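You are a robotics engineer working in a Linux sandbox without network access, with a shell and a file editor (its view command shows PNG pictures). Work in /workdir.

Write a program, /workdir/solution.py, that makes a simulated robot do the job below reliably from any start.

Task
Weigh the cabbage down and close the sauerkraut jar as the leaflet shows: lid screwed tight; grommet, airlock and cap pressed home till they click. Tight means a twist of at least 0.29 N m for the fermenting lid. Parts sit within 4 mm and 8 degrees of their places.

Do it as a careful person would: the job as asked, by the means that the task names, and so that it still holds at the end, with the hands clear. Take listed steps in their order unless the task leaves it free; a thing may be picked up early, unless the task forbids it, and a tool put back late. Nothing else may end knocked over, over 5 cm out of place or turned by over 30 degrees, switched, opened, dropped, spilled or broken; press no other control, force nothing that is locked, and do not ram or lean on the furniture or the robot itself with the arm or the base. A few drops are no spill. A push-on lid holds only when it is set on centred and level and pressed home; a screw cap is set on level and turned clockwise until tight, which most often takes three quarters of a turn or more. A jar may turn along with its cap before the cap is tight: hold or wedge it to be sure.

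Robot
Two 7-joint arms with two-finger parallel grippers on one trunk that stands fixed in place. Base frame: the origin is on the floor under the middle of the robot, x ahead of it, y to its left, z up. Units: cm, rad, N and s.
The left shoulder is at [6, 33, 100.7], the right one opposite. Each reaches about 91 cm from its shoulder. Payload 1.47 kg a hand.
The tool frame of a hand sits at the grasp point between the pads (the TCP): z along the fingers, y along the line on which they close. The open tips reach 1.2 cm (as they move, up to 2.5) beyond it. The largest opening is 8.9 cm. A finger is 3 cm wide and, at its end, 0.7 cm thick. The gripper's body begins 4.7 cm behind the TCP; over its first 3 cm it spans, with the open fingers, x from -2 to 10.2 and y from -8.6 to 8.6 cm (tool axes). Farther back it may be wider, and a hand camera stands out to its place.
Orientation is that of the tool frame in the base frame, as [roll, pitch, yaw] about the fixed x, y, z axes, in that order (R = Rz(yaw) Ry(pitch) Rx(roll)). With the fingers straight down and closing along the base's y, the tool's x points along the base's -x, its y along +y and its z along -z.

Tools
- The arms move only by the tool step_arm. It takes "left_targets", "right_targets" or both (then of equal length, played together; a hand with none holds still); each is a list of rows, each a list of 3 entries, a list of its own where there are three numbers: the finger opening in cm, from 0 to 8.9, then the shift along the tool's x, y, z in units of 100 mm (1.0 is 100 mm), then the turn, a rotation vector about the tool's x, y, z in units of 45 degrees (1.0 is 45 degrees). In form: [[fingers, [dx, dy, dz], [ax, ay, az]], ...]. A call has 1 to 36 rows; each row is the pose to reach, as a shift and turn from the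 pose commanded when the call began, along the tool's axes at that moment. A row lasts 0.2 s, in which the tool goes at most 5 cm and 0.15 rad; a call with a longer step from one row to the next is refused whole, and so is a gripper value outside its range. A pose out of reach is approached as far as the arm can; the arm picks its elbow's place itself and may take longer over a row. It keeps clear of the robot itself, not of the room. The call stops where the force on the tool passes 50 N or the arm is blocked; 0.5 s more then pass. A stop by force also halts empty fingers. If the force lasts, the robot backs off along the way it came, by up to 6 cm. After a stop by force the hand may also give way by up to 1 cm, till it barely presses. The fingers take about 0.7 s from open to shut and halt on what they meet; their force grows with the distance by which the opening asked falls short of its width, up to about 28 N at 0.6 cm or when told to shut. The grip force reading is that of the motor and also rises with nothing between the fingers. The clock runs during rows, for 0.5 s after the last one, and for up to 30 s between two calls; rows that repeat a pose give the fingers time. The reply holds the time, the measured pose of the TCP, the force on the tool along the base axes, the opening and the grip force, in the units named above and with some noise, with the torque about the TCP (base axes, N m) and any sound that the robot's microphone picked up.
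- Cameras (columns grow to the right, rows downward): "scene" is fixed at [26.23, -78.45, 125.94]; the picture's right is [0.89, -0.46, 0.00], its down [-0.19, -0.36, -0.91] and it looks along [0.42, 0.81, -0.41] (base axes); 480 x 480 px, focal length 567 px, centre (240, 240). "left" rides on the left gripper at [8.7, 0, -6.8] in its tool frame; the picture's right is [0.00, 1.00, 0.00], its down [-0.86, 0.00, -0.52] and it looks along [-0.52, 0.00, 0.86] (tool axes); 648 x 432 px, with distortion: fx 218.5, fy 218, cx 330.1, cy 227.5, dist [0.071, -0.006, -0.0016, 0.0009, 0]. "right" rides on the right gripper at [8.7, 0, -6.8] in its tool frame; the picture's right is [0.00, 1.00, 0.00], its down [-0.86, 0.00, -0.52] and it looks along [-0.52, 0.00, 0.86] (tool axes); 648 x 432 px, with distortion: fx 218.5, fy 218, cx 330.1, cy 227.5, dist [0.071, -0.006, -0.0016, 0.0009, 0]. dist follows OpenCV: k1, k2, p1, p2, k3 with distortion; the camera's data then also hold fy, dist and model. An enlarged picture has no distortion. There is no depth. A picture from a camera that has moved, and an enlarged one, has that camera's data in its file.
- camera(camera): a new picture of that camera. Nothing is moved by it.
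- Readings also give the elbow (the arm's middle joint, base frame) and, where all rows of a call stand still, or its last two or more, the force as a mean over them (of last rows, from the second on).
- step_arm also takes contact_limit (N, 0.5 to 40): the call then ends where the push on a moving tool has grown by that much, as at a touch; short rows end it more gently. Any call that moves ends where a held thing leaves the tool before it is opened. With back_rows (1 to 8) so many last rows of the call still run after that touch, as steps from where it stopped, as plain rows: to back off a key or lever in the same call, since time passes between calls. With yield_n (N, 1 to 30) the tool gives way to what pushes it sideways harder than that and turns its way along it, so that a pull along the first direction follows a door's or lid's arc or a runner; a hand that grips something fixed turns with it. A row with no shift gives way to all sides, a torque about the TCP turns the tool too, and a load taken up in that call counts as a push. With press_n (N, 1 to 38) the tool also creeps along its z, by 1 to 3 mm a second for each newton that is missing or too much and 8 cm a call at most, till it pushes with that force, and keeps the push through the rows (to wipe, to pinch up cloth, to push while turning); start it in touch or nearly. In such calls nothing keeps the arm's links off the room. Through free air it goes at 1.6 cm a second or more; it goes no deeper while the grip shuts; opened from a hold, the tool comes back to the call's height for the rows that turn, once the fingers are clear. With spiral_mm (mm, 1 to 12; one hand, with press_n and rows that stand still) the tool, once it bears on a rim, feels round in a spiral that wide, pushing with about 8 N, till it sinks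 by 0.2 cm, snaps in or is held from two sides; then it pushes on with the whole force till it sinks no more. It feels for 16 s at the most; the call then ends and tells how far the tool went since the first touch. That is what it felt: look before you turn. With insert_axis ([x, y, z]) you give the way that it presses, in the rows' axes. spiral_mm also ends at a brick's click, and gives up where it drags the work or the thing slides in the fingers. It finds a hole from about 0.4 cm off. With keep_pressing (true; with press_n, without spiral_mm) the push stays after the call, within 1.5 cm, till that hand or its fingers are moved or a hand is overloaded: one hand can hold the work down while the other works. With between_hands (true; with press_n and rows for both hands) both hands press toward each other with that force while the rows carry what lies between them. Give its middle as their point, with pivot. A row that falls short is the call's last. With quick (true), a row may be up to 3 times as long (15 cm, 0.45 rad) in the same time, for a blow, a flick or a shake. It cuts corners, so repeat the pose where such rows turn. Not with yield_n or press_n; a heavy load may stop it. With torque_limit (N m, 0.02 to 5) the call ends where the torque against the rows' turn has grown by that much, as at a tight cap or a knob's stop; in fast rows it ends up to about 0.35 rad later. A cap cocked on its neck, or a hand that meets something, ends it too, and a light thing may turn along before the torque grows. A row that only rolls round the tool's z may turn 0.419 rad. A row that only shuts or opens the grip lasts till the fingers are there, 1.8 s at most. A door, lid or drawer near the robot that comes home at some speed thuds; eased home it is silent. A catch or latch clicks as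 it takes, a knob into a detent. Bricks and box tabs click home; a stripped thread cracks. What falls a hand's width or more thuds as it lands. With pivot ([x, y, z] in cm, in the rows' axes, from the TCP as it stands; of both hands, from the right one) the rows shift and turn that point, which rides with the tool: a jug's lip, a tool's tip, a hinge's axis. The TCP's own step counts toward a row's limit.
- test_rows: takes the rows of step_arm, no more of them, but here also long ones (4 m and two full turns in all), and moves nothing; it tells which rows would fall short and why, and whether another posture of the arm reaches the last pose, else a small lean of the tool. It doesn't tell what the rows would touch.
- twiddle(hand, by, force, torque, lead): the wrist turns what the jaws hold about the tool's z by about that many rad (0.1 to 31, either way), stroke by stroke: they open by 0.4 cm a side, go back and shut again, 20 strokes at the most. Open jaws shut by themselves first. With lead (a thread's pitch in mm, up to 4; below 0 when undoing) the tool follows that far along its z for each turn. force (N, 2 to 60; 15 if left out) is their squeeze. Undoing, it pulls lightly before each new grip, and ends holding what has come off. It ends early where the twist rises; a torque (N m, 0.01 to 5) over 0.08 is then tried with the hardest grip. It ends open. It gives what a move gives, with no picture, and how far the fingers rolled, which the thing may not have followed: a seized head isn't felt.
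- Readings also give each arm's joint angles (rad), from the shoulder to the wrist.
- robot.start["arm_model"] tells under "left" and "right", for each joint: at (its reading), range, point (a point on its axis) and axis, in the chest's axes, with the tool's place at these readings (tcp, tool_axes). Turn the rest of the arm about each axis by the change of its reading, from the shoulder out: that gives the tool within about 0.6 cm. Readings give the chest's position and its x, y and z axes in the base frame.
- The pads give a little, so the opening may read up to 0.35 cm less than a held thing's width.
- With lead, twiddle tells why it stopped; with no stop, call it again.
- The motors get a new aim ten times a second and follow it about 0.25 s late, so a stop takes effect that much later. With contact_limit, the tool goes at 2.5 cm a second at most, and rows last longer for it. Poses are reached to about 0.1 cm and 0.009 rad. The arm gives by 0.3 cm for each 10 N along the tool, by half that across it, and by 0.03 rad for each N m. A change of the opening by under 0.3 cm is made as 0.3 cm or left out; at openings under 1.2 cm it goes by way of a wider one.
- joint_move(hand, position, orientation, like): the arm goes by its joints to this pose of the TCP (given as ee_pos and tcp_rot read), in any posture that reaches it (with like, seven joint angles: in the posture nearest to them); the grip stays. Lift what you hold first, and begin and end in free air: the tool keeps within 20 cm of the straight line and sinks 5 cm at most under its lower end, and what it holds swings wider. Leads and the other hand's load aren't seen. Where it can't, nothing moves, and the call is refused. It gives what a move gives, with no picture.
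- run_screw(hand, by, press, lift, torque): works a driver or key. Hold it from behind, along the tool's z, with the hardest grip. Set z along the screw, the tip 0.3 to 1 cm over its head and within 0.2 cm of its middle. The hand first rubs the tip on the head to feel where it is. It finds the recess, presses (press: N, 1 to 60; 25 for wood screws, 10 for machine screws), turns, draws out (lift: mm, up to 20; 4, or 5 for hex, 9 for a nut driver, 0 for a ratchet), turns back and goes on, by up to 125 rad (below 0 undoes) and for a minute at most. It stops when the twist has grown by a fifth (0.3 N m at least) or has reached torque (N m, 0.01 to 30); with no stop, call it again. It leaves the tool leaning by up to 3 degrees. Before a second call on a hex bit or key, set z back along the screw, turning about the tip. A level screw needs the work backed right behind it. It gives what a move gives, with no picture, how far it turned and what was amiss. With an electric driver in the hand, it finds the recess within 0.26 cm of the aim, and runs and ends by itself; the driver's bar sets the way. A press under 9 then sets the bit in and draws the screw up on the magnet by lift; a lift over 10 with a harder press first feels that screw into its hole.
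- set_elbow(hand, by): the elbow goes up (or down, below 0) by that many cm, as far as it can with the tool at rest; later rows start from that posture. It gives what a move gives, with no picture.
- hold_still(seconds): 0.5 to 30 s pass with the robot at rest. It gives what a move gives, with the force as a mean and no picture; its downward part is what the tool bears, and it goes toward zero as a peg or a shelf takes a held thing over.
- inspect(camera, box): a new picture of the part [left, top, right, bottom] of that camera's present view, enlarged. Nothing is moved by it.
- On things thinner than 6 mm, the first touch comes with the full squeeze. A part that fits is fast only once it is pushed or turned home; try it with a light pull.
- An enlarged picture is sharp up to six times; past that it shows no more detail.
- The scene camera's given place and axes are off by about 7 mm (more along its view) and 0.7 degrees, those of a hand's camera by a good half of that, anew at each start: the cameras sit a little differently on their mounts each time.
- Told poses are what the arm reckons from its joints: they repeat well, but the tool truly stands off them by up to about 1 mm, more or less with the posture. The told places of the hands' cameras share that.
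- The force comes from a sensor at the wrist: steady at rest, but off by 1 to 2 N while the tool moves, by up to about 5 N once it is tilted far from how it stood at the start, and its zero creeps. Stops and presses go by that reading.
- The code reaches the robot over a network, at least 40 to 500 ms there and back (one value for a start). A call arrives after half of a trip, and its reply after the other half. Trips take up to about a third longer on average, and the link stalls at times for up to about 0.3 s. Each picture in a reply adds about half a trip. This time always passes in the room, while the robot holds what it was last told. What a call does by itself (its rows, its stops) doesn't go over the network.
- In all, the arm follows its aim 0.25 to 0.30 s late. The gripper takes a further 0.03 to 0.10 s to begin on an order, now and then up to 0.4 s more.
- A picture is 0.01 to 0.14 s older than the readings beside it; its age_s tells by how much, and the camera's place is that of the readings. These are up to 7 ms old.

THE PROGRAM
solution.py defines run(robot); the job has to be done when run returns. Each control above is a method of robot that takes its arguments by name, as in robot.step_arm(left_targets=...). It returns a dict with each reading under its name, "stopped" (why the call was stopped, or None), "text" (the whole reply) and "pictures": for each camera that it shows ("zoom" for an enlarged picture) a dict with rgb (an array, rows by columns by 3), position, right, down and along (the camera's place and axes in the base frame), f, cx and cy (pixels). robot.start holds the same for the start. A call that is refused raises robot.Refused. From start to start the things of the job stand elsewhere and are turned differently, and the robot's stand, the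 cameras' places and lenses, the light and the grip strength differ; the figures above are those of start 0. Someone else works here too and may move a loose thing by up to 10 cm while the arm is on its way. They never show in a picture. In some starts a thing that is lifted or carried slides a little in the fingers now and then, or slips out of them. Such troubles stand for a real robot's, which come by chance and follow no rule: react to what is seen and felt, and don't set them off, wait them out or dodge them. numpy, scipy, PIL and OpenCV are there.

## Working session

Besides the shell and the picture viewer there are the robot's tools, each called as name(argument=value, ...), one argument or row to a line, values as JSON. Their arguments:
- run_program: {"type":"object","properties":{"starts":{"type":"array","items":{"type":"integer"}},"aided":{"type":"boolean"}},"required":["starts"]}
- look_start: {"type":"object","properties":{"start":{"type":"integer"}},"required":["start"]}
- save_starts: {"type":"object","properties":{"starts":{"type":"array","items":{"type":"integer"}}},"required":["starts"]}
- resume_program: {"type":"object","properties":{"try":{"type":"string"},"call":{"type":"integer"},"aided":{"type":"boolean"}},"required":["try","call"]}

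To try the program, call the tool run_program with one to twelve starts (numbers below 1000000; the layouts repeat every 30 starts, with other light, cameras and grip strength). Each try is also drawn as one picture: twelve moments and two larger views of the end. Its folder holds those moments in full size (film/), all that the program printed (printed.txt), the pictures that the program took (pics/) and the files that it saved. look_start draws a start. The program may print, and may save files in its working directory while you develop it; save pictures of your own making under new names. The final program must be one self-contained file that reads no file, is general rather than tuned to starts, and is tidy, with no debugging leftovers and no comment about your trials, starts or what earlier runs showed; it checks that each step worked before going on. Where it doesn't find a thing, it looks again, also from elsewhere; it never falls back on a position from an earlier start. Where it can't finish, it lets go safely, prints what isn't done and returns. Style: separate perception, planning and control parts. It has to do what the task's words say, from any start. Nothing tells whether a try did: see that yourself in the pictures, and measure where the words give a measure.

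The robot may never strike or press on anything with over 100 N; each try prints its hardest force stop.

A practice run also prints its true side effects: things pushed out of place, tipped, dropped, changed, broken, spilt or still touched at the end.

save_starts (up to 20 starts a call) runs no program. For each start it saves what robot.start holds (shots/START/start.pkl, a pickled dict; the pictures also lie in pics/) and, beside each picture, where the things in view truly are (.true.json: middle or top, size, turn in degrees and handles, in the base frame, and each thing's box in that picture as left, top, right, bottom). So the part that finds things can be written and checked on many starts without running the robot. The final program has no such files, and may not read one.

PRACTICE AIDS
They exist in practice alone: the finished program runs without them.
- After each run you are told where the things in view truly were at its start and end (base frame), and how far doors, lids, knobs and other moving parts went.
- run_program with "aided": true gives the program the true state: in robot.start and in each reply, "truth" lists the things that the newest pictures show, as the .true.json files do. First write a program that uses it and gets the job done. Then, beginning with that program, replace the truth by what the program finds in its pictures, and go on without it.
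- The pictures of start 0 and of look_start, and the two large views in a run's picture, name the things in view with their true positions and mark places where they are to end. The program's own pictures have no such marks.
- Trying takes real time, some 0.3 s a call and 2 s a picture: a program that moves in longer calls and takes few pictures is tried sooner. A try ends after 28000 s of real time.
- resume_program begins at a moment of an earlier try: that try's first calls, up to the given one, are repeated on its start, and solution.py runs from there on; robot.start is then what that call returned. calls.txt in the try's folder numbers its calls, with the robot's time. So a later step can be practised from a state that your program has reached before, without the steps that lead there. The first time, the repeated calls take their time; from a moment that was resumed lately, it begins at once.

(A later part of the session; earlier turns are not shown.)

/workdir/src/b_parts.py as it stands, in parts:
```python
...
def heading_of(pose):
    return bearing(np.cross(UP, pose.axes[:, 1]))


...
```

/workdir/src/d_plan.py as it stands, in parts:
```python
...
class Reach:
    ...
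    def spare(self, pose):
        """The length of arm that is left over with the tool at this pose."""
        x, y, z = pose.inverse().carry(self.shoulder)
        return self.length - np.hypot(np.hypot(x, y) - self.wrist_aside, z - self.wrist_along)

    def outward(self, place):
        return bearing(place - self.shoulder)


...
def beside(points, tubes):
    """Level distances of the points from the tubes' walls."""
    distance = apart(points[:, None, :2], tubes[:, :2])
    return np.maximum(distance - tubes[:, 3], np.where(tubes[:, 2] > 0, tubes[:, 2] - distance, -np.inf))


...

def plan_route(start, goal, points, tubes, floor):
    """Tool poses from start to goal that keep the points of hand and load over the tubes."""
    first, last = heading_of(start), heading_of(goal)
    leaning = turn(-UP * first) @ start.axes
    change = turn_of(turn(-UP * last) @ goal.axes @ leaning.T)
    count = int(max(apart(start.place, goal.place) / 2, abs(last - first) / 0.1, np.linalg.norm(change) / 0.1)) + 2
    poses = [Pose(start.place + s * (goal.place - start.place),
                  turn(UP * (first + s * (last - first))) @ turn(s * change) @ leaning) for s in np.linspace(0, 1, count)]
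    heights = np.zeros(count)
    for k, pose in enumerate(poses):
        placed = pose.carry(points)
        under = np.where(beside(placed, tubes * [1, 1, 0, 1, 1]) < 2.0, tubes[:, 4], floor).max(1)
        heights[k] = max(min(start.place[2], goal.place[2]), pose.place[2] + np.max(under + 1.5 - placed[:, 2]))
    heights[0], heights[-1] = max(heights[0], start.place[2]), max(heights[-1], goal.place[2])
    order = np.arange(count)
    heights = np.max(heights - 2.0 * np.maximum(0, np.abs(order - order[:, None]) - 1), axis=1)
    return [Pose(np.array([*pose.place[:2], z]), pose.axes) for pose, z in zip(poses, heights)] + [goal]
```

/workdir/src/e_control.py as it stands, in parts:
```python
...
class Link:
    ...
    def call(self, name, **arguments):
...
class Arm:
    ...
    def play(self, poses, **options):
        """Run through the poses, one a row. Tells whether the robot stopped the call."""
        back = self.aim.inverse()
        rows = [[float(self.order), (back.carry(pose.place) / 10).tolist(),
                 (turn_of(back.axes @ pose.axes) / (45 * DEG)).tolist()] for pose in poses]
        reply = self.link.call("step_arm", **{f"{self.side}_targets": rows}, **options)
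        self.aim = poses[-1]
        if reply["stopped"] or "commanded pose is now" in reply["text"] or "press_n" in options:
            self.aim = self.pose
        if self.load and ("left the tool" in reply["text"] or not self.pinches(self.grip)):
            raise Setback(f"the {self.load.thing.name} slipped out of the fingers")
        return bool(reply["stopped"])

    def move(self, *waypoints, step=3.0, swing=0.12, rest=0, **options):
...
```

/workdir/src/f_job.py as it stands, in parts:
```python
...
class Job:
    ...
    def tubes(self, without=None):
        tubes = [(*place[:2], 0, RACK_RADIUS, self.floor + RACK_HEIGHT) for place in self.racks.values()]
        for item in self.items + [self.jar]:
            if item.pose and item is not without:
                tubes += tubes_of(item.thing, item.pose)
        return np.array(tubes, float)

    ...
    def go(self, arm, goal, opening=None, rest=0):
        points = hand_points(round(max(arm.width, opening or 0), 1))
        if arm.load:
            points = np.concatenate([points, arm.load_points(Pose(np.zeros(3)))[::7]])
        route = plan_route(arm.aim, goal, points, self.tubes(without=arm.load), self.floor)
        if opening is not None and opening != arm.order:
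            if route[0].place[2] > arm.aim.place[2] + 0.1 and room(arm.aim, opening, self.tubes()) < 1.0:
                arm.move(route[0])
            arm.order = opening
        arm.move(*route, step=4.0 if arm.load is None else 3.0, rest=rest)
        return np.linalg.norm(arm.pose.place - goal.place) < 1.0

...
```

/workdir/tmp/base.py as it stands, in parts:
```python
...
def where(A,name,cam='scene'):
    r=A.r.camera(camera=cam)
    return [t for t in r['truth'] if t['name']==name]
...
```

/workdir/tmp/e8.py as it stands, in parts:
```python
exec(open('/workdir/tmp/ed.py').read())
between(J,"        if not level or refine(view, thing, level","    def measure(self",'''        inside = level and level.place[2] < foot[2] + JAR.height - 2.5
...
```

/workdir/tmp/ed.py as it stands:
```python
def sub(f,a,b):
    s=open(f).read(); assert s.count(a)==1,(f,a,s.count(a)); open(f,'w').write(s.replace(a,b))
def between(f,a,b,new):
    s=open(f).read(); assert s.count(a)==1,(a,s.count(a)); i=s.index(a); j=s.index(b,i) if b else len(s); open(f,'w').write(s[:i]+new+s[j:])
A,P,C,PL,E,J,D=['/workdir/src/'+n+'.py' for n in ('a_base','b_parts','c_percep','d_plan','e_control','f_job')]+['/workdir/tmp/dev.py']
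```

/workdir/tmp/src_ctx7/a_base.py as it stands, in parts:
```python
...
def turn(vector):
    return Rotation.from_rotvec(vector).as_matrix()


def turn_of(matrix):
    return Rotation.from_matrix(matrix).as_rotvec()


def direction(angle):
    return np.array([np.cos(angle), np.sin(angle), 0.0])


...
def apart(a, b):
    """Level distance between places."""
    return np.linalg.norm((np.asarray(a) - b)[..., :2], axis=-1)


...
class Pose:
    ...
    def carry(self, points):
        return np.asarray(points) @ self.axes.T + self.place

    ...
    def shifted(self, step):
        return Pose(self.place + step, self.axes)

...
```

```bash
cd /workdir; sed -n 381,730p src/f_job.py
```

```text
        if support > 0.45:
            arm.held = tool.inverse() @ pose

    def put_down(self, arm, goal, heading):
        """Stand the held part on the board."""
        item, clear = arm.load, 1.0
        self.travel(arm, self.tool_to_put(arm, goal, heading).shifted(UP * (clear + 1)), rest=1)
        self.check_hold(arm, self.eyes[arm].close_up(ball_round(item.thing, arm.pose @ arm.held)))
        arm.move(self.tool_to_put(arm, goal, heading).shifted(UP * clear), step=0.5, rest=1)
        arm.steer(arm.held.place, goal.place + UP * clear, tolerance=0.06)
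        arm.lower(clear + 0.6, step=0.25)
        self.release(arm, item.thing.grip.opening)
        item.pose = upright([*item.pose.place[:2], goal.place[2]], item.pose.yaw)

    def release(self, arm, opening):
        item = arm.load
        item.pose = arm.pose @ arm.held
        arm.let_go(opening)
        arm.shift(UP * (item.thing.height - item.thing.grip.height + 1.0), step=1.0)

    def plan_tipping(self, item):
        """How to stand a fallen part up; by a slanted or narrow grasp only if there is no better one."""
        thing, tubes = item.thing, self.tubes(without=item)
        spots = free_spots(self.board, thing.extent, tubes)[:10]
        stands = [self.find_rack(item)] if thing is CUP else spots
        for kind in GRASP_KINDS:
            plan = plan_tipping(self.right.reach, thing, item.pose, tubes, self.ground_under(item), stands, spots, kind)
            if plan:
                return plan
        if item.pose.tilt > 20 * DEG:
            raise Stuck(f"the {thing.name} has fallen where the hand cannot take it")
        return None

    def stand_up(self, arm, item, plan):
        """Tip a fallen part back onto its foot, or at least lay it so that this can be done next."""
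        thing, way = item.thing, plan.way
        self.travel(arm, plan.grasp.shifted(-APPROACH * way), plan.grip.opening, rest=1)
        arm.steer(np.zeros(3), plan.grasp.place - APPROACH * way, tolerance=0.05)
        if arm.lower(APPROACH, step=0.4, limit=4.0, way=way) > 0.3:
            arm.shift(-APPROACH * way)
            raise Setback(f"the fingers met something on their way to the {thing.name}")
        arm.take(item, plan.grip, plan.grip.opening)
        arm.held = plan.held
        arm.shift(UP * 3.0, step=1.0)
        self.travel(arm, plan.put.shifted(UP * 3.0), rest=1)
        self.set_down(arm, plan.put)
        item.pose = upright(plan.spot)
        arm.let_go(plan.grip.opening)
        arm.shift(-APPROACH * plan.put.up, step=0.7)

    @staticmethod
    def set_down(arm, tool):
        """Lower the tool to the pose; where the held part catches on a hole's edge, feel round for the hole."""
        for offset in [np.zeros(3), *arc(0.3, 6)[0]]:
            arm.move(tool.shifted(offset + UP * 2.6), step=0.7, rest=1)
            arm.steer(np.zeros(3), tool.place + offset + UP * 2.6, tolerance=0.06)
            if arm.lower(2.8, step=0.2) < 1.0:
                return
        raise Setback(f"the {arm.load.thing.name} could not be set down")

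    def find_rack(self, item):
        """The place of the part's foot once it stands in its hole again."""
        if item not in self.racks:
            raise Stuck(f"there is no stand for the {item.thing.name}")
        hole = upright([*self.racks[item][:2], self.floor + RACK_HEIGHT])
        self.hover_over(self.right, hole.place, 15)
        pose, support = locate(self.eyes[self.right].close_up((hole.place, 3.0)), RACK_HOLE, hole, 1.5, loose_z=0.05)
        self.racks[item] = np.array([*(pose if support > ENOUGH_OUTLINE else hole).place[:2], self.floor + IN_RACK[item.thing]])
        return self.racks[item]

    def ground_under(self, item):
        return min(self.floor, lowest_point(item.thing, item.pose) + 0.1)

    def fetch(self, item, seat):
        """Take the part in a grip with which it can be put at its seat. Gives the heading to put it with."""
        arm, shunned = self.right, []
        for _ in range(TRIES):
            try:
                self.find(item)
                tipping = item.fallen and self.plan_tipping(item)
                if tipping:
                    self.stand_up(arm, item, tipping)
                    continue
                transfer = self.plan_fetch(item, seat, shunned)
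                if not transfer:
                    raise Stuck(f"the {item.thing.name} cannot be reached")
                shunned.append(heading_of(transfer.grasp))
                self.pick_up(arm, item, transfer)
                if transfer.goal is seat:
                    return transfer.heading
                self.put_down(arm, transfer.goal, transfer.heading)
                shunned.clear()
            except Setback as setback:
                print(f"Trying again: {setback}.")
                self.recover(arm)
        raise Stuck(f"the {item.thing.name} could not be picked up")

    def plan_fetch(self, item, seat, shunned=()):
        return plan_fetch(self.right.reach, item.thing, item.pose, seat, self.tubes(without=item), self.board, shunned)

    def recover(self, arm):
        """After a setback: draw the hand straight up, and set down what it still holds."""
        item = arm.load
        if item and not arm.pinches(arm.grip):
            lost = arm.pose @ arm.held
            arm.load = arm.held = None
            item.pose, item.fallen = upright(lost.place, lost.yaw), True
            if not self.at_jar(item):
                item.pose.place[2] = self.floor
        arm.shift(UP * 4, step=1.0)
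        if arm.load:
            try:
                back = self.way_back(arm)
                self.travel(arm, back.shifted(UP * 3.0), rest=1)
                self.set_down(arm, back)
            except Setback:
                if not arm.pinches(arm.grip):
                    return self.recover(arm)
                arm.lower(arm.pose.place[2] - self.floor)
            item.pose = arm.pose @ arm.held
            arm.let_go(arm.grip.width + 0.8)
            arm.shift(UP * 4, step=1.0)

    def way_back(self, arm):
        """The tool's pose that has the held part where it was taken or, if that was on the jar, free on the board."""
        item, tubes = arm.load, self.tubes(without=arm.load)
        if not self.at_jar(item):
            return arm.taken_at
        lowest = min(arm.load_points(arm.taken_at)[:, 2].min(), arm.taken_at.carry(hand_points(arm.grip.width))[:, 2].min() - 0.2)
        tools = [arm.taken_at.shifted(spot - [*item.thing.middle(item.pose)[:2], lowest])
                 for spot in free_spots(self.board, item.thing.extent, tubes)]
        return max([arm.taken_at] + tools,
                   key=lambda tool: merit(arm.reach, tool, arm.grip.opening, tubes, 0.2) - 10 * (tool is arm.taken_at))

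    # ---- Fitting the parts ----

    def seat_of(self, item):
        """The part that this one is lined up with, this one's seat, and the height of the rim that it passes."""
        thing, jar = item.thing, self.jar.pose
        base = next(other for other in [self.jar] + self.items if other.thing is SEATS[thing][0])
        seat = upright([*base.pose.place[:2], jar.place[2] + SEATS[thing][1]])
        if thing is WEIGHT:
            other, = (weight for weight in self.weights if weight is not item)
            facing = other.pose.yaw + np.pi if other.fitted else (item.pose or jar).yaw
            yaw = min((jar.yaw + side * np.pi / 2 for side in (1, -1)), key=lambda a: abs(wrap(a - facing)))
            seat = upright(seat.place + PEG_FROM_AXIS * direction(yaw), yaw)
        return base, seat, base.pose.place[2] + base.thing.height

    def line_up(self, item, heading):
        """See base and held part in one picture, then bring the part just over the rim."""
        arm, eye = self.right, self.eyes[self.right]
        base, seat, rim = self.seat_of(item)
        tool = self.tool_to_put(arm, seat, heading).shifted(UP * (rim + 1.8 - seat.place[2]))
        camera = (tool @ eye.told @ eye.error).place
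        self.travel(arm, tool.shifted((base.pose.place - camera) * [1, 1, 0]), rest=3)
        view = eye.close_up(ball_round(item.thing, arm.pose @ arm.held),
                            (base.pose.place + UP * base.thing.height, base.thing.radius + 0.8))
        self.check_hold(arm, view)
        base.pose = locate_again(view.behind(arm.load_points(arm.pose)), base.thing, base.pose)
        _, seat, rim = self.seat_of(item)
        over = upright([*seat.place[:2], rim + 0.35], seat.yaw)
        if item.thing is WEIGHT:
            over = over.shifted(STEM_CLEARANCE * direction(seat.yaw))
        tool = self.tool_to_put(arm, over, heading)
        arm.move(tool.shifted(UP * 1.2), tool, step=1.0, rest=2)
        arm.steer(arm.held.place, over.place)
        return seat, rim

    def set_in(self, item, heading):
        """Lower the held part to its seat, or as near as the fingers can follow it."""
        arm, thing = self.right, item.thing
        for count in range(6):
            seat, rim = self.line_up(item, heading)
            if count > 1:
                arm.steer(arm.held.place, (arm.pose @ arm.held).place + 0.08 * direction(count * np.pi / 2))
            tubes, opening = self.tubes(without=item), round(thing.grip.width + 0.1, 1)
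            depths = np.arange(0, (arm.pose @ arm.held).place[2] - seat.place[2] + 0.6, 0.05)
            cramped = [d for d in depths if room(arm.pose.shifted(-UP * d), opening, tubes) < -0.02]
            stops_short = bool(cramped) and thing in (WEIGHT, BELL)
            left = arm.lower(cramped[0] - 0.1 if stops_short else depths[-1])
            if left < 0.05 and not stops_short:
                raise Setback(f"there is nothing under the {thing.name}")
            if thing in (GROMMET, CUP) and (arm.pose @ arm.held).place[2] > seat.place[2] + 0.3:
                arm.ease_in(6)
            foot = (arm.pose @ arm.held).place[2]
            if left < 0.15 or foot < (rim - 0.05 if thing is RING else seat.place[2] + min(0.7, (rim - seat.place[2]) / 2)):
                return
            print(f"The {thing.name} has caught on the rim; lining it up again.")
            arm.shift(UP * (rim + 1.5 - foot), step=0.7)
        raise Setback(f"the {thing.name} does not go in")

    def misfit(self, item):
        """Look how far the part is from its seat: 0 is just there, and 1 is barely good enough."""
        thing, seat, view = item.thing, self.seat_of(item)[1], self.look_at_jar()
        pose, support = locate(view, thing, seat, 0.8, loose_z=0.4)
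        self.balance_beside_jar(view)
        if support < (0.73 if thing is WEIGHT else 0.5) or view.likeness(thing.colour, pose.carry(thing.spots)[None]).mean() < 0.33:
            return np.inf
        high = pose.place[2] - seat.place[2] - (0.0 if thing is RING else 0.15)
        askew = 0.0 if thing.round else abs(wrap(pose.yaw - seat.yaw))
        miss = max(apart(pose.place, seat.place) / 0.35, high / 0.4, -high / 1.2, askew / (6.5 * DEG))
        item.pose = upright([*pose.place[:2], seat.place[2]], pose.yaw) if abs(high) < 0.3 or miss < 1 else pose
        return miss

    def sits_well(self, item, count):
        """Exacting at first; content with good enough once a new try promises little."""
        miss = self.misfit(item)
        return miss < min(1, 0.7 + 0.15 * count) or (miss < 1 and not self.plan_fetch(item, self.seat_of(item)[1]))

    def press_on_top(self, item, joints):
        """Press with the fingertips until that many joints have clicked home. Tells whether they have."""
        arm = self.right
        for _ in range(3):
            if self.link.latched >= joints:
                break
            opening = 2.7 if item.thing is CUP else 0.8
            top = item.pose.place + UP * item.thing.height
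            outward = arm.reach.outward(top)
            tool = grip_pose(Grip(opening, opening, opening, 0.0), top + 0.1 * direction(outward), outward, LEAN, 1)
            self.travel(arm, tool.shifted(UP * 0.8), opening, rest=2)
            arm.steer(np.zeros(3), tool.place + UP * 0.8)
            arm.lower(1.3)
            arm.press_home()
            arm.move(tool.shifted(UP * 2), step=0.7)
        return self.link.latched >= joints

    def deliver(self, item, joints):
        """Fetch the part, set it in, and press it while fewer than that many joints have clicked home."""
        arm, thing = self.right, item.thing
        if not item.pose:
            self.find(item)
        self.set_in(item, self.fetch(item, self.seat_of(item)[1]))
        if self.link.latched < joints and thing is not CAP:
            arm.press_home()
        self.release(arm, thing.grip.width + (0.35 if thing is WEIGHT else 0.8))

    def attempt(self, step, *arguments):
        """Run a step and give its result; after a setback, get the hand free and give None."""
        try:
            return step(*arguments)
        except Setback as setback:
            print(f"Trying again: {setback}.")
            self.recover(self.right)
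            return None

    def fit(self, item):
        """Bring a part to its seat and, if it is one that clicks, press it home."""
        joints = CLICKING.index(item.thing) + 1 if item.thing in CLICKING else 0
        for count in range(TRIES):
            self.attempt(self.deliver, item, joints)
            if item.pose and self.at_jar(item):
                if self.attempt(self.sits_well, item, count) and self.attempt(self.press_on_top, item, joints):
                    item.fitted, item.fallen = True, False
                    return
                print(f"The {item.thing.name} does not sit right yet.")
        raise Stuck(f"the {item.thing.name} could not be fitted")

    def weigh_down(self):
        """The disc, then the weights, the farther one first; the second must not have pushed the first aside."""
        self.fit(self.disc)
        weights = sorted(self.weights, key=lambda item: -apart(item.pose.place, self.right.reach.shoulder) if item.pose else 0)
        for weight in weights:
            self.fit(weight)
        for weight in weights:
            if 1 < self.misfit(weight) < np.inf and self.plan_fetch(weight, self.seat_of(weight)[1]):
                weight.fitted = False
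                self.fit(weight)

    def turn_lid(self):
        """Turn the lid clockwise, stroke by stroke, until it resists. Gives the twist that it has borne."""
        arm, lid, grip = self.right, self.lid, LID.grip
        axis, lowest = lid.pose.place, self.seat_of(lid)[1].place[2] - LID_TRAVEL
        lean, headings = plan_strokes(arm.reach, grip, axis)
        first, sweep = headings[-1], headings[-1] - headings[0]
        self.travel(arm, grip_pose(grip, axis + 3 * UP, first, lean, 1), grip.opening)
        arm.move(grip_pose(grip, axis, first, lean, 1), step=0.5, contact_limit=5)
        firm_strokes, best = 0, 0.0
        for _ in range(30):
            helping = firm_strokes > 1      # the fingertips' friction on the lid's top adds to a weak grip
            if helping:
                arm.lower(0.9, step=0.1, limit=2.0)
            idle = arm.resting_twist(3 if firm_strokes else 1)
            arm.set_fingers(grip.order)
            if not arm.pinches(grip):
                arm.set_fingers(grip.opening)
                raise Setback("the fingers missed the lid's knob")
            arm.move(arm.bearing_down(arm.aim, 1.4 if helping else 0.3), step=0.5)
            sink = np.clip(axis[2] - lowest, 0, THREAD_PITCH * sweep / (2 * np.pi))
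            stopped = firm_strokes or arm.wind(axis, -sweep, sink, rest=1, torque_limit=0.3)
            twist = arm.wring(axis, idle, AIMED_TWIST) if stopped or arm.twist - idle > 0.15 else 0.0
            firm_strokes, best = (firm_strokes + 1, max(best, twist)) if twist > 0.1 else (0, 0.0)
            axis[2] -= sink * (first - heading_of(arm.pose)) / sweep
            arm.move(arm.pose, step=0.5)
            arm.set_fingers(grip.opening)
            if best >= AIMED_TWIST or firm_strokes > 5:
                break
            arm.move(grip_pose(grip, axis, heading_of(arm.aim), lean, 1), grip_pose(grip, axis, first, lean, 1))
        arm.shift(UP * 3, step=1.0)
        return best

    def tighten_lid(self):
        lid = self.lid
        for _ in range(3):
            twist = self.attempt(self.turn_lid) or 0.0
            lowest = self.seat_of(lid)[1].place[2] - LID_TRAVEL
            pose, support = locate(self.look_at_jar(), LID, lid.pose, 1.0, loose_z=0.4)
            if support > ENOUGH_OUTLINE:
                lid.pose = upright([*pose.place[:2], np.clip(pose.place[2], lowest, lowest + LID_TRAVEL)])
            if twist >= TIGHT_TWIST and lid.pose.place[2] < lowest + 0.35:
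                lid.pose.place[2] = lowest
                print(f"The lid is tight; it bore {twist:.2f} N m.")
                return
        raise Stuck("the lid is not tight")

    def do(self):
        self.get_bearings()
        self.weigh_down()
        self.fit(self.ring)
        self.fit(self.lid)
        self.tighten_lid()
        for item in (self.grommet, self.cup, self.bell, self.cap):
            self.fit(item)
        self.withdraw()
        if self.link.latched < len(CLICKING):
            raise Stuck("a joint of the airlock has come loose")

    def withdraw(self):
        """Set down what the hand holds, and take it clear of the work."""
        arm = self.right
        if arm.load:
            self.recover(arm)
        if self.board is not None:
            self.travel(arm, self.eyes[arm].tool_for(arm.reach.shoulder + LOOKOUTS[0], 0, 0.0), WIDE_OPEN)


def run(robot):
    job = Job(robot)
    troubles = (Stuck, Setback, robot.Refused)
    try:
        job.do()
        print("The jar is closed.")
    except troubles as trouble:
        missing = ", ".join(item.thing.name for item in job.items if not item.fitted)
        print(f"Not finished: {trouble}. Not fitted: {missing or 'nothing'}.")
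        try:
            job.withdraw()
        except troubles as trouble:
            print(f"The hand could not be withdrawn: {trouble}.")
```

```bash
cd /workdir; ls runs | tail -40; grep -l "out of reach" runs/04[5-9]*/* runs/05*/* runs/06*/* 2>/dev/null | head -40; cat tmp/dev.py; cat tmp/lg.sh; cat tmp/t56.py
```

```text
050_start49
051_start45
051_start46
051_start47
051_start48
051_start49
052_start49
053_start48
054_start60
054_start61
054_start62
054_start63
054_start64
054_start65
054_start66
054_start67
054_start68
054_start69
055_start62
056_start62
057_start62
058_start67
059_start63
060_start61
061_start61
062_start67
063_start67
064_start67
065_start36
066_start70
066_start71
066_start72
066_start73
066_start74
066_start75
066_start76
066_start77
067_start72
068_start72
069_start72
runs/048_start49/log.txt
runs/051_start47/log.txt
runs/063_start67/log.txt
runs/064_start67/log.txt
runs/065_start36/log.txt
runs/066_start72/log.txt
runs/068_start72/printed.txt

# ---------------- dev wrapper (not in the final program) ----------------
import sys as _sys, time as _time, pickle as _pickle
np.set_printoptions(precision=2,suppress=True,linewidth=170)
_T={'truth':None,'n':0,'t':0,'views':[]}
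_NAMES={'jar':'sauerkraut jar','lid':'fermenting lid','grommet':'rubber grommet','cabbage':'sauerkraut jar'}
_LOG=open('log.txt','w'); _print=print
def print(*a):
    _print(*a,file=_LOG,flush=True)
    if not str(a[0]).startswith((' ','==','cpu')): _print(*a)
_call=Link.call
def _c(self,name,**kw):
    try: r=_call(self,name,**kw)
    except self.Refused as e: print('      REFUSED',name,str(e)[:300],self.readings['right_joint angles']); raise
    _T['n']+=1; _T['t']=r.get('time_s',_T['t'])
    if r.get('pictures'): _T['truth']=r.get('truth'); _T['pic']=_T['n']; _T['last']=list(r['pictures'].values())[0]
    ex=[l.split('; the comm')[0].replace('the force on the tool changed by as much as was asked','CONTACT') for l in r['text'].split('\n') if name in('step_arm','joint_move') and not l.startswith(('left_','right_','chest','time_s','right joints allow','left joints allow','stops so far'))]
    if ex: print(f'      [{_T["n"]}]',ex,'z',r['right_ee_pos'][2])
    return r
Link.call=_c
def _true(thing,pose):
    c=[t for t in _T['truth'] or [] if t['name']==_NAMES.get(thing.name,thing.name)]
    if not c: return ''
    mid=pose.carry([.25 if thing is WEIGHT else 0,0,thing.height/2]); t=min(c,key=lambda t:np.linalg.norm(t['centre']-mid))
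    return f"err {mid-t['centre']} Ttilt {t.get('tilt')}"+(f" Tyaw {t['yaw']}" if thing is WEIGHT else '')
_locate=locate
def locate(view,thing,guess,*a,**k):
    p,s=_locate(view,thing,guess,*a,**k); who=_sys._getframe(1).f_code.co_name
    if who=='<listcomp>': who=_sys._getframe(2).f_code.co_name
    if who not in('notice','locate_again'):
        print(f'   [{_T["n"]}] {who[:11]:11s} {thing.name[-7:]:7s} {p.place} s {s:.2f} d {p.place-guess.place} tilt {p.tilt/DEG:.1f}'+(f' yaw {p.yaw/DEG:.1f}' if not thing.round else ''),_true(thing,p))
    return p,s
_lh=locate_held
def locate_held(view,thing,guess,*a):
    p,s=_lh(view,thing,guess,*a)
    print(f'   [{_T["n"]}] HELD        {thing.name[-7:]:7s} {p.place} s {s:.2f} d {p.place-guess.place} tilt {p.tilt/DEG:.1f}'+(f' yaw {p.yaw/DEG:.1f}' if not thing.round else ''),_true(thing,p))
    return p,s
_la=locate_again
def locate_again(view,thing,known):
    p=_la(view,thing,known); print(f'   [{_T["n"]}] measure_bas {thing.name[-7:]:7s} {p.place} s {0 if p is known else 1:.2f} d {p.place-known.place} tilt 0',_true(thing,p)); return p
_view=Eye._view
def _v(self,pic):
    v=_view(self,pic)
    _T['views'].append(dict(n=_T['n'],meta={k:x for k,x in pic.items() if k!='rgb'},cam=(v.camera.place,v.camera.axes),tool=(self.arm.pose.place,self.arm.pose.axes),width=self.arm.width,truth=_T['truth'],who=_sys._getframe(2).f_code.co_name,held=None if not self.arm.load else (self.arm.load.thing.name,self.arm.held.place,self.arm.held.axes)))
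    return v
Eye._view=_v
def _wrap(cls,name,fmt):
    f=getattr(cls,name)
    def g(self,*a,**k):
        if name in('fit','find'): _T['target']=a[0].thing
        if name=='fit': print(f'== fit {a[0].thing.name} t {_T["t"]} call {_T["n"]}')
        r=f(self,*a,**k)
        if fmt and fmt(self,a,r): print(f'   [{_T["n"]}] {name}',fmt(self,a,r))
        return r
    setattr(cls,name,g)
_wrap(Job,'fit',None); _wrap(Job,'find',None)
_wrap(Job,'calibrate',lambda s,a,r:(s.eyes[a[0]].error.place,turn_of(s.eyes[a[0]].error.axes)/DEG,a[1].pose.place))
_wrap(Job,'read_label',lambda s,a,r:(s.jar.pose.place,s.jar.pose.yaw/DEG,len(s.board)))
_wrap(Job,'pick_up',lambda s,a,r:f'h {heading_of(a[2].grasp)/DEG:.0f}->{a[2].heading/DEG:.0f} lean {180-a[2].grasp.tilt/DEG:.0f} goal {a[2].goal.place} merit {a[2].merit:.1f} w {a[0].width} f {a[0]._reading("gripper_force")} q {a[0]._reading("joint angles")[[2,4,5]]}')
_wrap(Arm,'lower',lambda s,a,r:f'left {r:.2f} foot {(s.pose@s.held).place if s.held else None}' if s.held or r>.1 else '')
_wrap(Arm,'ease_in',lambda s,a,r:f'foot {(s.pose@s.held).place if s.held else None}')
_wrap(Arm,'press_home',lambda s,a,r:f'latched {s.link.latched} foot {(s.pose@s.held).place if s.held else s.pose.place}')
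_study=study
def study(views,thing,*a):
    p,s=_study(views,thing,*a)
    if p is None: print('   STUDY none'); return p,s
    print(f'   [{_T["n"]}] STUDY {thing.name} mid {thing.middle(p)} tilt {p.tilt/DEG:.1f} az {bearing(p.up)/DEG:.0f} score {s:.2f} open {openness(views,thing,p) if thing in SHELLS else 0:.2f}',_true(thing,p)); return p,s
_pt=plan_tipping
def plan_tipping(reach,thing,pose,*a):
    t=_time.process_time(); r=_pt(reach,thing,pose,*a)
    ln=lambda T:'h %.0f lean %.0f'%(heading_of(T)/DEG,np.arctan2(T.up@direction(heading_of(T)),-T.up[2])/DEG)
    if r: e=r.put@r.held; print(f'   TIP {thing.name} {pose.tilt/DEG:.0f}->{e.tilt/DEG:.0f} w {r.grip.width} {ln(r.grasp)} -> {ln(r.put)} spot {r.spot} drop {lowest_point(thing,e)-r.spot[2]:.2f} merit {r.merit:.1f} cpu {_time.process_time()-t:.1f}')
    return r
_wrap(Arm,'take',lambda s,a,r:f'w {s.width} f {s._reading("gripper_force")} q {s._reading("joint angles")}' if a[0].fallen else '')
_solve=solve_mount
def solve_mount(S,*a):
    r=_solve(S,*a); print('   mount miss %.3f'%r[2],len(S),a,r[1]); return r
_wrap(Job,'unwind',lambda s,a,r:str(a[0]._reading('joint angles')))
_unw=Job.unwind
_tp=Arm.take_posture
def _tp2(s,*a): print('   posture from',s._reading('joint angles')); return _tp(s,*a)
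Arm.take_posture=_tp2
def _u(self,arm): print('   UNWIND from',arm._reading('joint angles')); return _unw(self,arm)
Job.unwind=_u
_play=Arm.play
def _p(self,poses,**o):
    r=_play(self,poses,**o); f=_sys._getframe(1)
    while f.f_code.co_name not in('press_home','turn_lid','run') and f.f_back: f=f.f_back
    if f.f_code.co_name=='press_home': print('        push',self.force,'z',self.pose.place[2],'lag %.2f'%(self.pose.place[2]-min(p.place[2] for p in poses)))
    if f.f_code.co_name=='turn_lid' and self.order==LID.grip.order and len(poses)>3 or f.f_code.co_name=='turn_lid' and self.twist>.1: print(f'        h {heading_of(self.pose)/DEG:.0f} z {self.pose.place[2]} Tz {self.twist} F {self._reading("wrist_force")} w {self.width}')
    return r
Arm.play=_p
def _pp(p): return None if p is None else (p.place.copy(),p.axes.copy())
def _save(job,tag):
    its=job.items+[job.jar]
    _pickle.dump(dict(items=[(_pp(i.pose),None,{k:v for k,v in vars(i).items() if k not in('thing','pose','home')}) for i in its],board=job.board,racks={its.index(k):v for k,v in job.racks.items()},
        eyes=[(_pp(e.told),_pp(e.error),{k:v for k,v in e.lens.items()}) for e in job.eyes.values()],arms=[(_pp(a.aim),a.order,a.reach.__dict__) for a in (job.right,job.left)],tag=tag,latched=job.link.latched),open(f'ck_{_T["n"]}_{tag.replace(" ","_")}.pkl','wb'))
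def _load(job):
    d=_T['resume']; its=job.items+[job.jar]
    for i,(p,h,v) in zip(its,d['items']): i.pose=p and Pose(*p); vars(i).update(v)
    job.link.latched=d['latched']; job.board=d['board']; job.racks={its[k]:v for k,v in d['racks'].items()}
    for e,(t,er,l) in zip(job.eyes.values(),d['eyes']): e.told,e.error,e.lens=Pose(*t),Pose(*er),l
    for a,(aim,o,r) in zip((job.right,job.left),d['arms']): a.aim,a.order=Pose(*aim),o; a.reach.__dict__.update(r)
_gb,_fit,_tl=Job.get_bearings,Job.fit,Job.tighten_lid
Job.get_bearings=lambda s:_load(s) if 'resume' in _T else _gb(s)
def _f(s,item):
    if item.fitted: return
    _save(s,item.thing.name); _fit(s,item)
def _t(s):
    if 'resume' in _T and _T['resume']['tag'] in('grommet','airlock cup','float bell','dust cap'): return
    _save(s,'tighten'); _tl(s)
Job.fit,Job.tighten_lid=_f,_t
_run=run
def run(robot):
    t=_time.process_time()
    if robot.start['time_s']>0:
        _T['resume']=_pickle.load(open('/workdir/tmp/resume.pkl','rb'))
        robot.start['pictures']={s:e[2] for s,e in zip(('right','left'),_T['resume']['eyes'])}
    try: _run(robot)
    finally:
        _pickle.dump(_T['views'],open('views.pkl','wb')); print('cpu %.0f s'%(_time.process_time()-t))
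#!/bin/bash
sed 's/right hand out of reach, approached as far as the arm can//' /workdir/runs/$1*/log.txt | grep "STUDY\|TIP\|take\|Try\|misfit\|short\|block\|REF\|DRILL\|left the\|Not fin\|^The$2" | sed 's/  */ /g' | cut -c1-135
exec(open('/workdir/tmp/fj.py').read())
job=fake('/workdir/runs/066_start72/ck_*_float_bell.pkl'); it=job.bell; it.fallen=True
it.pose=lie(BELL,(73.23,-18.72,76.05),90.9,-75); r=show(job,it)
pts=np.concatenate([hand_points(2.4),r.held.carry(TUMBLED[BELL].surface)[::7]]); tubes=job.tubes(without=it)
R=plan_route(r.grasp.shifted(3*UP),r.put.shifted(3*UP),pts,tubes,job.floor)
for p in R: print(p.place,'h %.0f lean %.0f'%(heading_of(p)/DEG,np.arctan2(p.up@direction(heading_of(p)),-p.up[2])/DEG),'spare %.1f room %.1f'%(job.right.reach.spare(p),room(p,2.4,tubes)))
```

```bash
cd /workdir; cat tmp/fj.py; cat tmp/ed.py; python3 tmp/t56.py; grep -h "out of reach" runs/048_start49/log.txt runs/051_start47/log.txt runs/06[3-6]*/log.txt | cut -c1-260
```

```text
"""a Job without a robot, from a checkpoint"""
import pickle,glob,time
exec(''.join(open(f).read() for f in sorted(glob.glob('/workdir/src/[a-f]_*.py'))))
np.set_printoptions(precision=2,suppress=True,linewidth=170)
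class _R:
    Refused=RuntimeError
    start=pickle.load(open(sorted(glob.glob('/workdir/shots/*/start.pkl'))[0],'rb'))
def fake(ck):
    d=pickle.load(open(glob.glob(ck)[0],'rb')); job=Job(_R()); its=job.items+[job.jar]
    for i,(p,h,v) in zip(its,d['items']): i.pose=p and Pose(*p); vars(i).update(v)
    job.board=d['board']; job.racks={its[k]:v for k,v in d['racks'].items()}
    for a,(aim,o,r) in zip((job.right,job.left),d['arms']): a.reach.__dict__.update(r)
    job.find_rack=lambda it:job.racks[it]
    return job
def lie(thing,mid,tilt,az):
    R=turn(UP*az*DEG)@turn([0,tilt*DEG,0]); return Pose(np.array(mid)-R[:,2]*thing.height/2,R)
def show(job,it):
    t=time.process_time()
    try: r=job.plan_tipping(it)
    except Stuck as e: r=None
    ln=lambda T:'h %.0f lean %.0f'%(heading_of(T)/DEG,np.arctan2(T.up@direction(heading_of(T)),-T.up[2])/DEG)
    s=f'{it.thing.name} mid {it.thing.middle(it.pose)} tilt {it.pose.tilt/DEG:.0f} az {bearing(it.pose.up)/DEG:.0f}: '
    if r: e=r.put@r.held; s+=f'->{e.tilt/DEG:.0f} w {r.grip.width} skew {(r.grip.leeway-.45)/DEG:.0f} {ln(r.grasp)} -> {ln(r.put)} spot {r.spot} merit {r.merit:.1f}'
    else: s+='NONE'
    print(s,f'cpu {time.process_time()-t:.1f}'); return r
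def sub(f,a,b):
    s=open(f).read(); assert s.count(a)==1,(f,a,s.count(a)); open(f,'w').write(s.replace(a,b))
def between(f,a,b,new):
    s=open(f).read(); assert s.count(a)==1,(a,s.count(a)); i=s.index(a); j=s.index(b,i) if b else len(s); open(f,'w').write(s[:i]+new+s[j:])
A,P,C,PL,E,J,D=['/workdir/src/'+n+'.py' for n in ('a_base','b_parts','c_percep','d_plan','e_control','f_job')]+['/workdir/tmp/dev.py']
float bell mid [ 73.23 -18.72  76.05] tilt 91 az -75: ->0 w 2.4 skew 0 h -75 lean -25 -> h 30 lean 66 spot [74.38  6.53 74.87] merit 3.7 cpu 1.8
[ 73.41 -19.39  87.69] h -75 lean -25 spare 1.5 room 4.5
[ 73.36 -18.08  89.69] h -69 lean -20 spare 0.5 room 3.7
[ 73.32 -16.77  91.69] h -64 lean -15 spare -0.3 room 3.5
[ 73.27 -15.47  93.69] h -58 lean -11 spare -1.0 room 2.7
[ 73.22 -14.16  93.69] h -53 lean -6 spare -0.8 room 1.8
[ 73.18 -12.85  93.69] h -47 lean -1 spare -0.3 room 1.6
[ 73.13 -11.54  93.62] h -42 lean 4 spare 0.4 room 2.6
[ 73.08 -10.23  92.37] h -36 lean 8 spare 1.7 room 1.9
[73.04 -8.93 91.93] h -31 lean 13 spare 3.0 room 1.7
[72.99 -7.62 91.83] h -25 lean 18 spare 4.3 room 1.9
[72.94 -6.31 91.61] h -20 lean 23 spare 5.8 room 2.0
[72.9  -5.   91.12] h -14 lean 28 spare 7.4 room 2.2
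[72.85 -3.69 90.86] h -9 lean 32 spare 9.0 room 2.4
[72.8  -2.39 89.2 ] h -3 lean 37 spare 10.6 room 2.2
[72.76 -1.08 88.52] h 2 lean 42 spare 11.8 room 2.8
[72.71  0.23 86.52] h 8 lean 47 spare 12.7 room 3.9
[72.66  1.54 84.52] h 13 lean 52 spare 13.1 room 4.8
[72.62  2.85 82.52] h 19 lean 56 spare 12.8 room 4.9
[72.57  4.16 80.52] h 24 lean 61 spare 11.8 room 4.8
[72.52  5.46 80.5 ] h 30 lean 66 spare 10.9 room 5.1
[72.52  5.46 80.5 ] h 30 lean 66 spare 10.9 room 5.1
      [450] ['right hand out of reach, approached as far as the arm can: row 10 (row 10: joint 6, 7 at its end (1 is at the shoulder); short by 1.1 cm and 0.07 rad)'] z 102.61
      [451] ['right hand out of reach, approached as far as the arm can: row 1 (row 1: joint 6, 7 at its end (1 is at the shoulder); short by 1.0 cm and 0.052 rad)'] z 102.55
      [452] ['right hand out of reach, approached as far as the arm can: row 4 (row 4: joint 6, 7 at its end (1 is at the shoulder); short by 2.4 cm and 0.0 rad)'] z 107.94
      [493] ['right hand out of reach, approached as far as the arm can: row 10 (row 10: joint 6, 7 at its end (1 is at the shoulder); short by 1.0 cm and 0.07 rad)'] z 102.57
      [494] ['right hand out of reach, approached as far as the arm can: row 1 (row 1: joint 6, 7 at its end (1 is at the shoulder); short by 1.0 cm and 0.052 rad)'] z 102.4
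      [495] ['right hand out of reach, approached as far as the arm can: row 4 (row 4: joint 6, 7 at its end (1 is at the shoulder); short by 2.4 cm and 0.0 rad)'] z 107.84
      [569] ['right hand out of reach, approached as far as the arm can: row 11 (row 11: joint 6 at its end (1 is at the shoulder); short by 1.0 cm and 0.052 rad)'] z 101.54
      [570] ['right hand out of reach, approached as far as the arm can: row 1 (row 1: joint 6 at its end (1 is at the shoulder); short by 1.0 cm and 0.052 rad)'] z 101.41
      [571] ['right hand out of reach, approached as far as the arm can: row 5 (row 5: joint 3, 5, 6 at its end (1 is at the shoulder); short by 1.1 cm and 0.052 rad)'] z 109.82
      [576] ['right hand out of reach, approached as far as the arm can: row 5 (row 5: the arm is stretched; short by 0.9 cm and 0.052 rad)'] z 101.92
      [105] ['right hand out of reach, approached as far as the arm can: row 4 (row 4: the arm is stretched; short by 0.2 cm and 0.122 rad)'] z 81.1
      [109] ['right hand out of reach, approached as far as the arm can: row 3 (row 3: the arm is stretched; short by 0.4 cm and 0.0 rad)'] z 81.22
      [110] ['right hand out of reach, approached as far as the arm can: row 2 (row 2: the arm is stretched; short by 0.3 cm and 0.0 rad)'] z 81.41
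      [111] ['right hand out of reach, approached as far as the arm can: row 9 (row 9: the arm is stretched; short by 0.3 cm and 0.0 rad)'] z 80.13
      [115] ['right hand out of reach, approached as far as the arm can: row 3 (row 3: the arm is stretched; short by 0.4 cm and 0.0 rad)'] z 81.65
      [116] ['right hand out of reach, approached as far as the arm can: row 2 (row 2: the arm is stretched; short by 0.3 cm and 0.0 rad)'] z 81.82
      [117] ['right hand out of reach, approached as far as the arm can: row 7 (row 7: the arm is stretched; short by 0.3 cm and 0.0 rad)'] z 80.77
      [125] ['right hand out of reach, approached as far as the arm can: row 1 (row 1: the arm is stretched; short by 0.7 cm and 0.0 rad)'] z 80.56
      [18] ['right hand out of reach, approached as far as the arm can: row 3 (row 3: the arm is stretched; short by 0.2 cm and 0.052 rad)'] z 106.75
      [19] ['right hand out of reach, approached as far as the arm can: row 1 (row 1: the arm is stretched; short by 1.0 cm and 0.07 rad)'] z 106.75
      [29] ['right hand out of reach, approached as far as the arm can: row 2 (row 2: joint 1, 6 at its end (1 is at the shoulder); short by 1.2 cm and 0.017 rad)'] z 111.73
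      [33] ["right hand out of reach, approached as far as the arm can: row 6 (row 6: the arm would meet the robot's body; short by 0.4 cm and 0.017 rad)"] z 105.61
      [34] ["right hand out of reach, approached as far as the arm can: row 1 (row 1: the arm would meet the robot's body; short by 2.7 cm and 0.0 rad)"] z 105.64
      [36] ["right hand out of reach, approached as far as the arm can: row 2 (row 2: the arm would meet the robot's body; short by 1.7 cm and 0.0 rad)"] z 106.13
      [43] ['right hand out of reach, approached as far as the arm can: row 5 (row 5: joint 5 at its end (1 is at the shoulder); short by 0.4 cm and 0.0 rad)'] z 96.19
      [44] ['right hand out of reach, approached as far as the arm can: row 3 (row 3: joint 5 at its end (1 is at the shoulder); short by 0.4 cm and 0.0 rad)'] z 96.16
      [45] ['right hand out of reach, approached as far as the arm can: row 3 (row 3: joint 5 at its end (1 is at the shoulder); short by 0.4 cm and 0.0 rad)'] z 96.16
      [46] ['right hand out of reach, approached as far as the arm can: row 3 (row 3: joint 5 at its end (1 is at the shoulder); short by 0.3 cm and 0.0 rad)'] z 96.08
      [145] ['right hand out of reach, approached as far as the arm can: row 13 (row 13: the arm is stretched; short by 0.2 cm and 0.07 rad)'] z 82.43
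      [39] ['right hand out of reach, approached as far as the arm can: row 1 (row 1: the arm is stretched; short by 0.5 cm and 0.07 rad)'] z 81.29
      [40] ['right hand out of reach, approached as far as the arm can: row 3 (row 3: the arm is stretched; short by 0.2 cm and 0.07 rad)'] z 81.24
      [52] ['right hand out of reach, approached as far as the arm can: row 11 (row 11: the arm is stretched; short by 0.1 cm and 0.087 rad)'] z 82.47
      [365] ['right hand out of reach, approached as far as the arm can: row 7 (row 7: the arm is stretched; short by 0.6 cm and 0.035 rad)'] z 91.16
      [579] ['right hand out of reach, approached as far as the arm can: row 6 (row 6: the arm is stretched; short by 0.8 cm and 0.0 rad)'] z 80.84
```

```bash
cd /workdir; cat > tmp/e70.py <<'EOF'
exec(open('/workdir/tmp/ed.py').read())
sub(E,'''        """Run through the poses, one a row. Tells whether the robot stopped the call."""''','''        """Run through the poses, one a row. Tells whether the call ended early."""''')
sub(E,'''        self.aim = poses[-1]
        if reply["stopped"] or "commanded pose is now" in reply["text"] or "press_n" in options:
            self.aim = self.pose
''','''        stopped = bool(reply["stopped"]) or "out of reach" in reply["text"]
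        self.aim = self.pose if stopped or "commanded pose is now" in reply["text"] or "press_n" in options else poses[-1]
''')
sub(E,'''        return bool(reply["stopped"])
''','''        return stopped
''')
between(PL,'def plan_route(',None,'''def over_tubes(poses, points, tubes, floor):
    """The poses of a route, raised as far as it takes to keep the points of hand and load over the tubes."""
    ends, heights = (poses[0].place[2], poses[-1].place[2]), np.zeros(len(poses))
    for k, pose in enumerate(poses):
        placed = pose.carry(points)
        under = np.where(beside(placed, tubes * [1, 1, 0, 1, 1]) < 2.0, tubes[:, 4], floor).max(1)
        heights[k] = max(min(ends), pose.place[2] + np.max(under + 1.5 - placed[:, 2]))
    heights[[0, -1]] = np.maximum(heights[[0, -1]], ends)
    order = np.arange(len(poses))
    heights = np.max(heights - 2.0 * np.maximum(0, np.abs(order - order[:, None]) - 1), axis=1)
    return [Pose(np.array([*pose.place[:2], z]), pose.axes) for pose, z in zip(poses, heights)]


def plan_route(reach, start, goal, points, tubes, floor):
    """Tool poses from start to goal, over the tubes, and bent toward the shoulder where the arm is too short."""
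    first, last = heading_of(start), heading_of(goal)
    leaning = turn(-UP * first) @ start.axes
    change = turn_of(turn(-UP * last) @ goal.axes @ leaning.T)
    count = int(max(apart(start.place, goal.place) / 2, abs(last - first) / 0.1, np.linalg.norm(change) / 0.1)) + 2
    poses = [Pose(start.place + s * (goal.place - start.place),
                  turn(UP * (first + s * (last - first))) @ turn(s * change) @ leaning) for s in np.linspace(0, 1, count)]
    route = over_tubes(poses, points, tubes, floor)
    for _ in range(3):
        lacks = [0.0, *(max(0.0, 0.5 - reach.spare(pose)) for pose in route[1:-1]), 0.0]
        if any(lacks):
            poses = [pose.shifted(-1.2 * lack * direction(reach.outward(pose.place))) for pose, lack in zip(poses, lacks)]
            route = over_tubes(poses, points, tubes, floor)
    return route + [goal]
''')
sub(J,'plan_route(arm.aim,','plan_route(arm.reach, arm.aim,')
EOF
cp -r src tmp/src_ctx8; python3 tmp/e70.py; sed -i 's/R=plan_route(/R=plan_route(job.right.reach,/' tmp/t56.py; python3 tmp/t56.py | head -10; echo; grep -n "== fit grommet" -A70 runs/066_start77/log.txt | cut -c1-190 | grep -v CONTACT | head -70
```

```text
float bell mid [ 73.23 -18.72  76.05] tilt 91 az -75: ->0 w 2.4 skew 0 h -75 lean -25 -> h 30 lean 66 spot [74.38  6.53 74.87] merit 3.7 cpu 1.9
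[ 73.41 -19.39  83.8 ] h -75 lean -25 spare 2.0 room 3.6
[ 73.34 -18.09  85.8 ] h -69 lean -20 spare 1.2 room 2.9
[ 72.34 -17.01  86.37] h -64 lean -15 spare 1.7 room 2.1
[ 71.58 -15.91  88.37] h -58 lean -11 spare 2.0 room 3.0
[ 71.75 -14.57  90.37] h -53 lean -6 spare 1.5 room 3.0
[ 72.23 -13.13  92.37] h -47 lean -1 spare 1.0 room 2.6
[ 73.04 -11.57  92.37] h -42 lean 4 spare 0.8 room 1.9
[ 73.08 -10.23  92.37] h -36 lean 8 spare 1.7 room 1.9
[73.04 -8.93 91.93] h -31 lean 13 spare 3.0 room 1.7

104:== fit grommet t 478.0 call 255
105-   [258] measure     grommet [ 74.02 -25.    76.44] s 1.00 d [ 0.02  0.01 -0.03] tilt 0.0 err [ 0.02 -0.   -0.01] Ttilt 0
106-   [262] pick_up     grommet [ 74.02 -25.03  76.45] s 1.00 d [-0.   -0.03 -0.02] tilt 0.0 err [ 0.02 -0.03 -0.  ] Ttilt 0
107-   [264] pick_up h -10->10 lean 31 goal [81.54 -9.01 88.73] merit 3.6 w 1.66 f 8.3 q [-0.32 -0.03  0.21]
108-   [265] DRILL drop grommet at [ 74.53 -23.21  81.81]
109-Trying again: the grommet slipped out of the fingers.
110-   [277] STUDY grommet mid [ 74.09 -24.92  77.42] tilt 2.0 az -173 score 0.76 open 0.00 err [ 0.09 -0.02  0.02] Ttilt 0
111-   [279] measure     grommet [ 74.09 -24.93  76.43] s 1.00 d [-0.03 -0.02 -0.04] tilt 0.0 err [ 0.09 -0.03 -0.02] Ttilt 0
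112-   [282] pick_up     grommet [ 74.04 -24.93  76.43] s 1.00 d [-0.05 -0.01 -0.03] tilt 0.0 err [ 0.04 -0.03 -0.02] Ttilt 0
113-   [284] pick_up h -10->10 lean 31 goal [81.54 -9.01 88.73] merit 3.6 w 1.58 f 7.1 q [-0.33 -0.02  0.22]
114-   [286] HELD        grommet [ 77.74 -10.16  91.35] s 0.97 d [ 0.04  0.03 -0.  ] tilt 0.3 err [0.04 0.05 0.1 ] Ttilt 2
115-   [286] measure_bas lid     [81.52 -8.97 86.38] s 1.00 d [-0.02  0.04  0.  ] tilt 0 err [ 0.02  0.03 -0.02] Ttilt 0
117-   [294] lower left 1.11 foot [81.55 -9.01 89.26]
118-   [296] ease_in foot [81.53 -9.06 89.26]
119-The grommet has caught on the rim; lining it up again.
120-   [299] HELD        grommet [ 77.82 -10.2   91.4 ] s 0.44 d [ 0.1   0.01 -0.  ] tilt 0.3 err [ 0.12 -0.    0.45] Ttilt 2
121-   [299] measure_bas lid     [81.53 -9.02 86.38] s 1.00 d [ 0.01 -0.04  0.  ] tilt 0 err [ 0.03 -0.02 -0.02] Ttilt 0
123-   [303] lower left 1.11 foot [81.53 -8.97 89.26]
124-   [305] ease_in foot [81.52 -8.98 89.26]
125-The grommet has caught on the rim; lining it up again.
126-   [308] HELD        grommet [ 77.81 -10.26  91.37] s 0.46 d [ 0.09  0.01 -0.  ] tilt 0.6 err [0.11 0.03 0.42] Ttilt 2
127-   [308] measure_bas lid     [81.53 -9.02 86.38] s 1.00 d [-0.   -0.01  0.  ] tilt 0 err [ 0.03 -0.02 -0.02] Ttilt 0
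129-   [316] lower left 1.45 foot [81.52 -9.06 89.61]
130-   [318] ease_in foot [81.61 -9.05 89.26]
131-The grommet has caught on the rim; lining it up again.
132-   [321] HELD        grommet [ 77.89 -10.28  91.33] s 0.44 d [ 0.03  0.01 -0.  ] tilt 0.3 err [0.09 0.02 0.38] Ttilt 4
133-   [321] measure_bas lid     [81.53 -9.02 86.38] s 1.00 d [-0.  0.  0.] tilt 0 err [ 0.03 -0.02 -0.02] Ttilt 0
135-   [330] lower left 1.12 foot [81.58 -9.06 89.29]
136-   [332] ease_in foot [81.59 -9.04 89.3 ]
137-The grommet has caught on the rim; lining it up again.
138-   [335] HELD        grommet [ 77.86 -10.33  91.42] s 0.50 d [ 0.01 -0.01  0.  ] tilt 0.0 err [ 0.16 -0.03  0.47] Ttilt 4
139-   [335] measure_bas lid     [81.54 -9.02 86.38] s 1.00 d [ 0.01 -0.    0.  ] tilt 0 err [ 0.04 -0.02 -0.02] Ttilt 0
141-   [340] lower left 1.10 foot [81.63 -9.02 89.28]
142-   [342] ease_in foot [81.63 -9.03 89.28]
143-The grommet has caught on the rim; lining it up again.
144-   [345] HELD        grommet [ 77.89 -10.32  91.32] s 0.52 d [ 0.   -0.02  0.  ] tilt 0.4 err [ 0.09 -0.02  0.37] Ttilt 4
145-   [345] measure_bas lid     [81.51 -8.99 86.38] s 1.00 d [-0.03  0.03  0.  ] tilt 0 err [ 0.01  0.01 -0.02] Ttilt 0
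147-   [351] lower left 1.65 foot [81.55 -8.98 89.82]
148-   [353] ease_in foot [81.61 -9.04 89.28]
149-The grommet has caught on the rim; lining it up again.
150-Trying again: the grommet does not go in.
152-   [360] lower left 1.61 foot [ 74.28 -24.95  77.77]
154-   [364] lower left 1.64 foot [ 74.47 -24.9   77.82]
156-   [368] lower left 1.69 foot [ 74.24 -24.65  77.83]
158-   [374] lower left 1.70 foot [ 74.01 -24.79  77.82]
160-   [379] lower left 1.77 foot [ 73.98 -25.08  77.83]
162-   [383] lower left 1.70 foot [ 74.24 -25.24  77.82]
164-   [387] lower left 1.68 foot [ 74.51 -25.14  77.8 ]
166-   [390] lower left 6.98 foot [ 74.58 -25.17  77.8 ]
167-   [395] measure     grommet [ 73.76 -25.06  77.91] s 0.81 d [0.01 0.01 0.11] tilt 0.5 err [-0.14  0.03  0.86] Ttilt 33
168-   [403] STUDY grommet mid [ 73.98 -25.05  78.03] tilt 33.1 az 179 score 0.73 open 0.00 err [0.08 0.05 0.03] Ttilt 33
169-   TIP grommet 33->0 w 1.9 h -1 lean 30 -> h 10 lean -3 spot [ 65.07 -19.12  74.97] drop 0.00 merit 6.6 cpu 3.3
170-   [406] take w 1.48 f 11.4 q [ 0.24  0.66 -0.13  1.84 -0.04  0.12  0.21]
172-   [412] lower left 0.24 foot [ 65.13 -19.09  74.97]
173-   [424] STUDY grommet mid [ 65.02 -19.07  75.91] tilt 1.2 az -117 score 1.00 open 0.00 err [0.02 0.03 0.01] Ttilt 0
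174-   [426] measure     grommet [ 65.01 -19.07  74.96] s 1.00 d [-0.02 -0.02  0.  ] tilt 0.0 err [0.01 0.03 0.01] Ttilt 0
```

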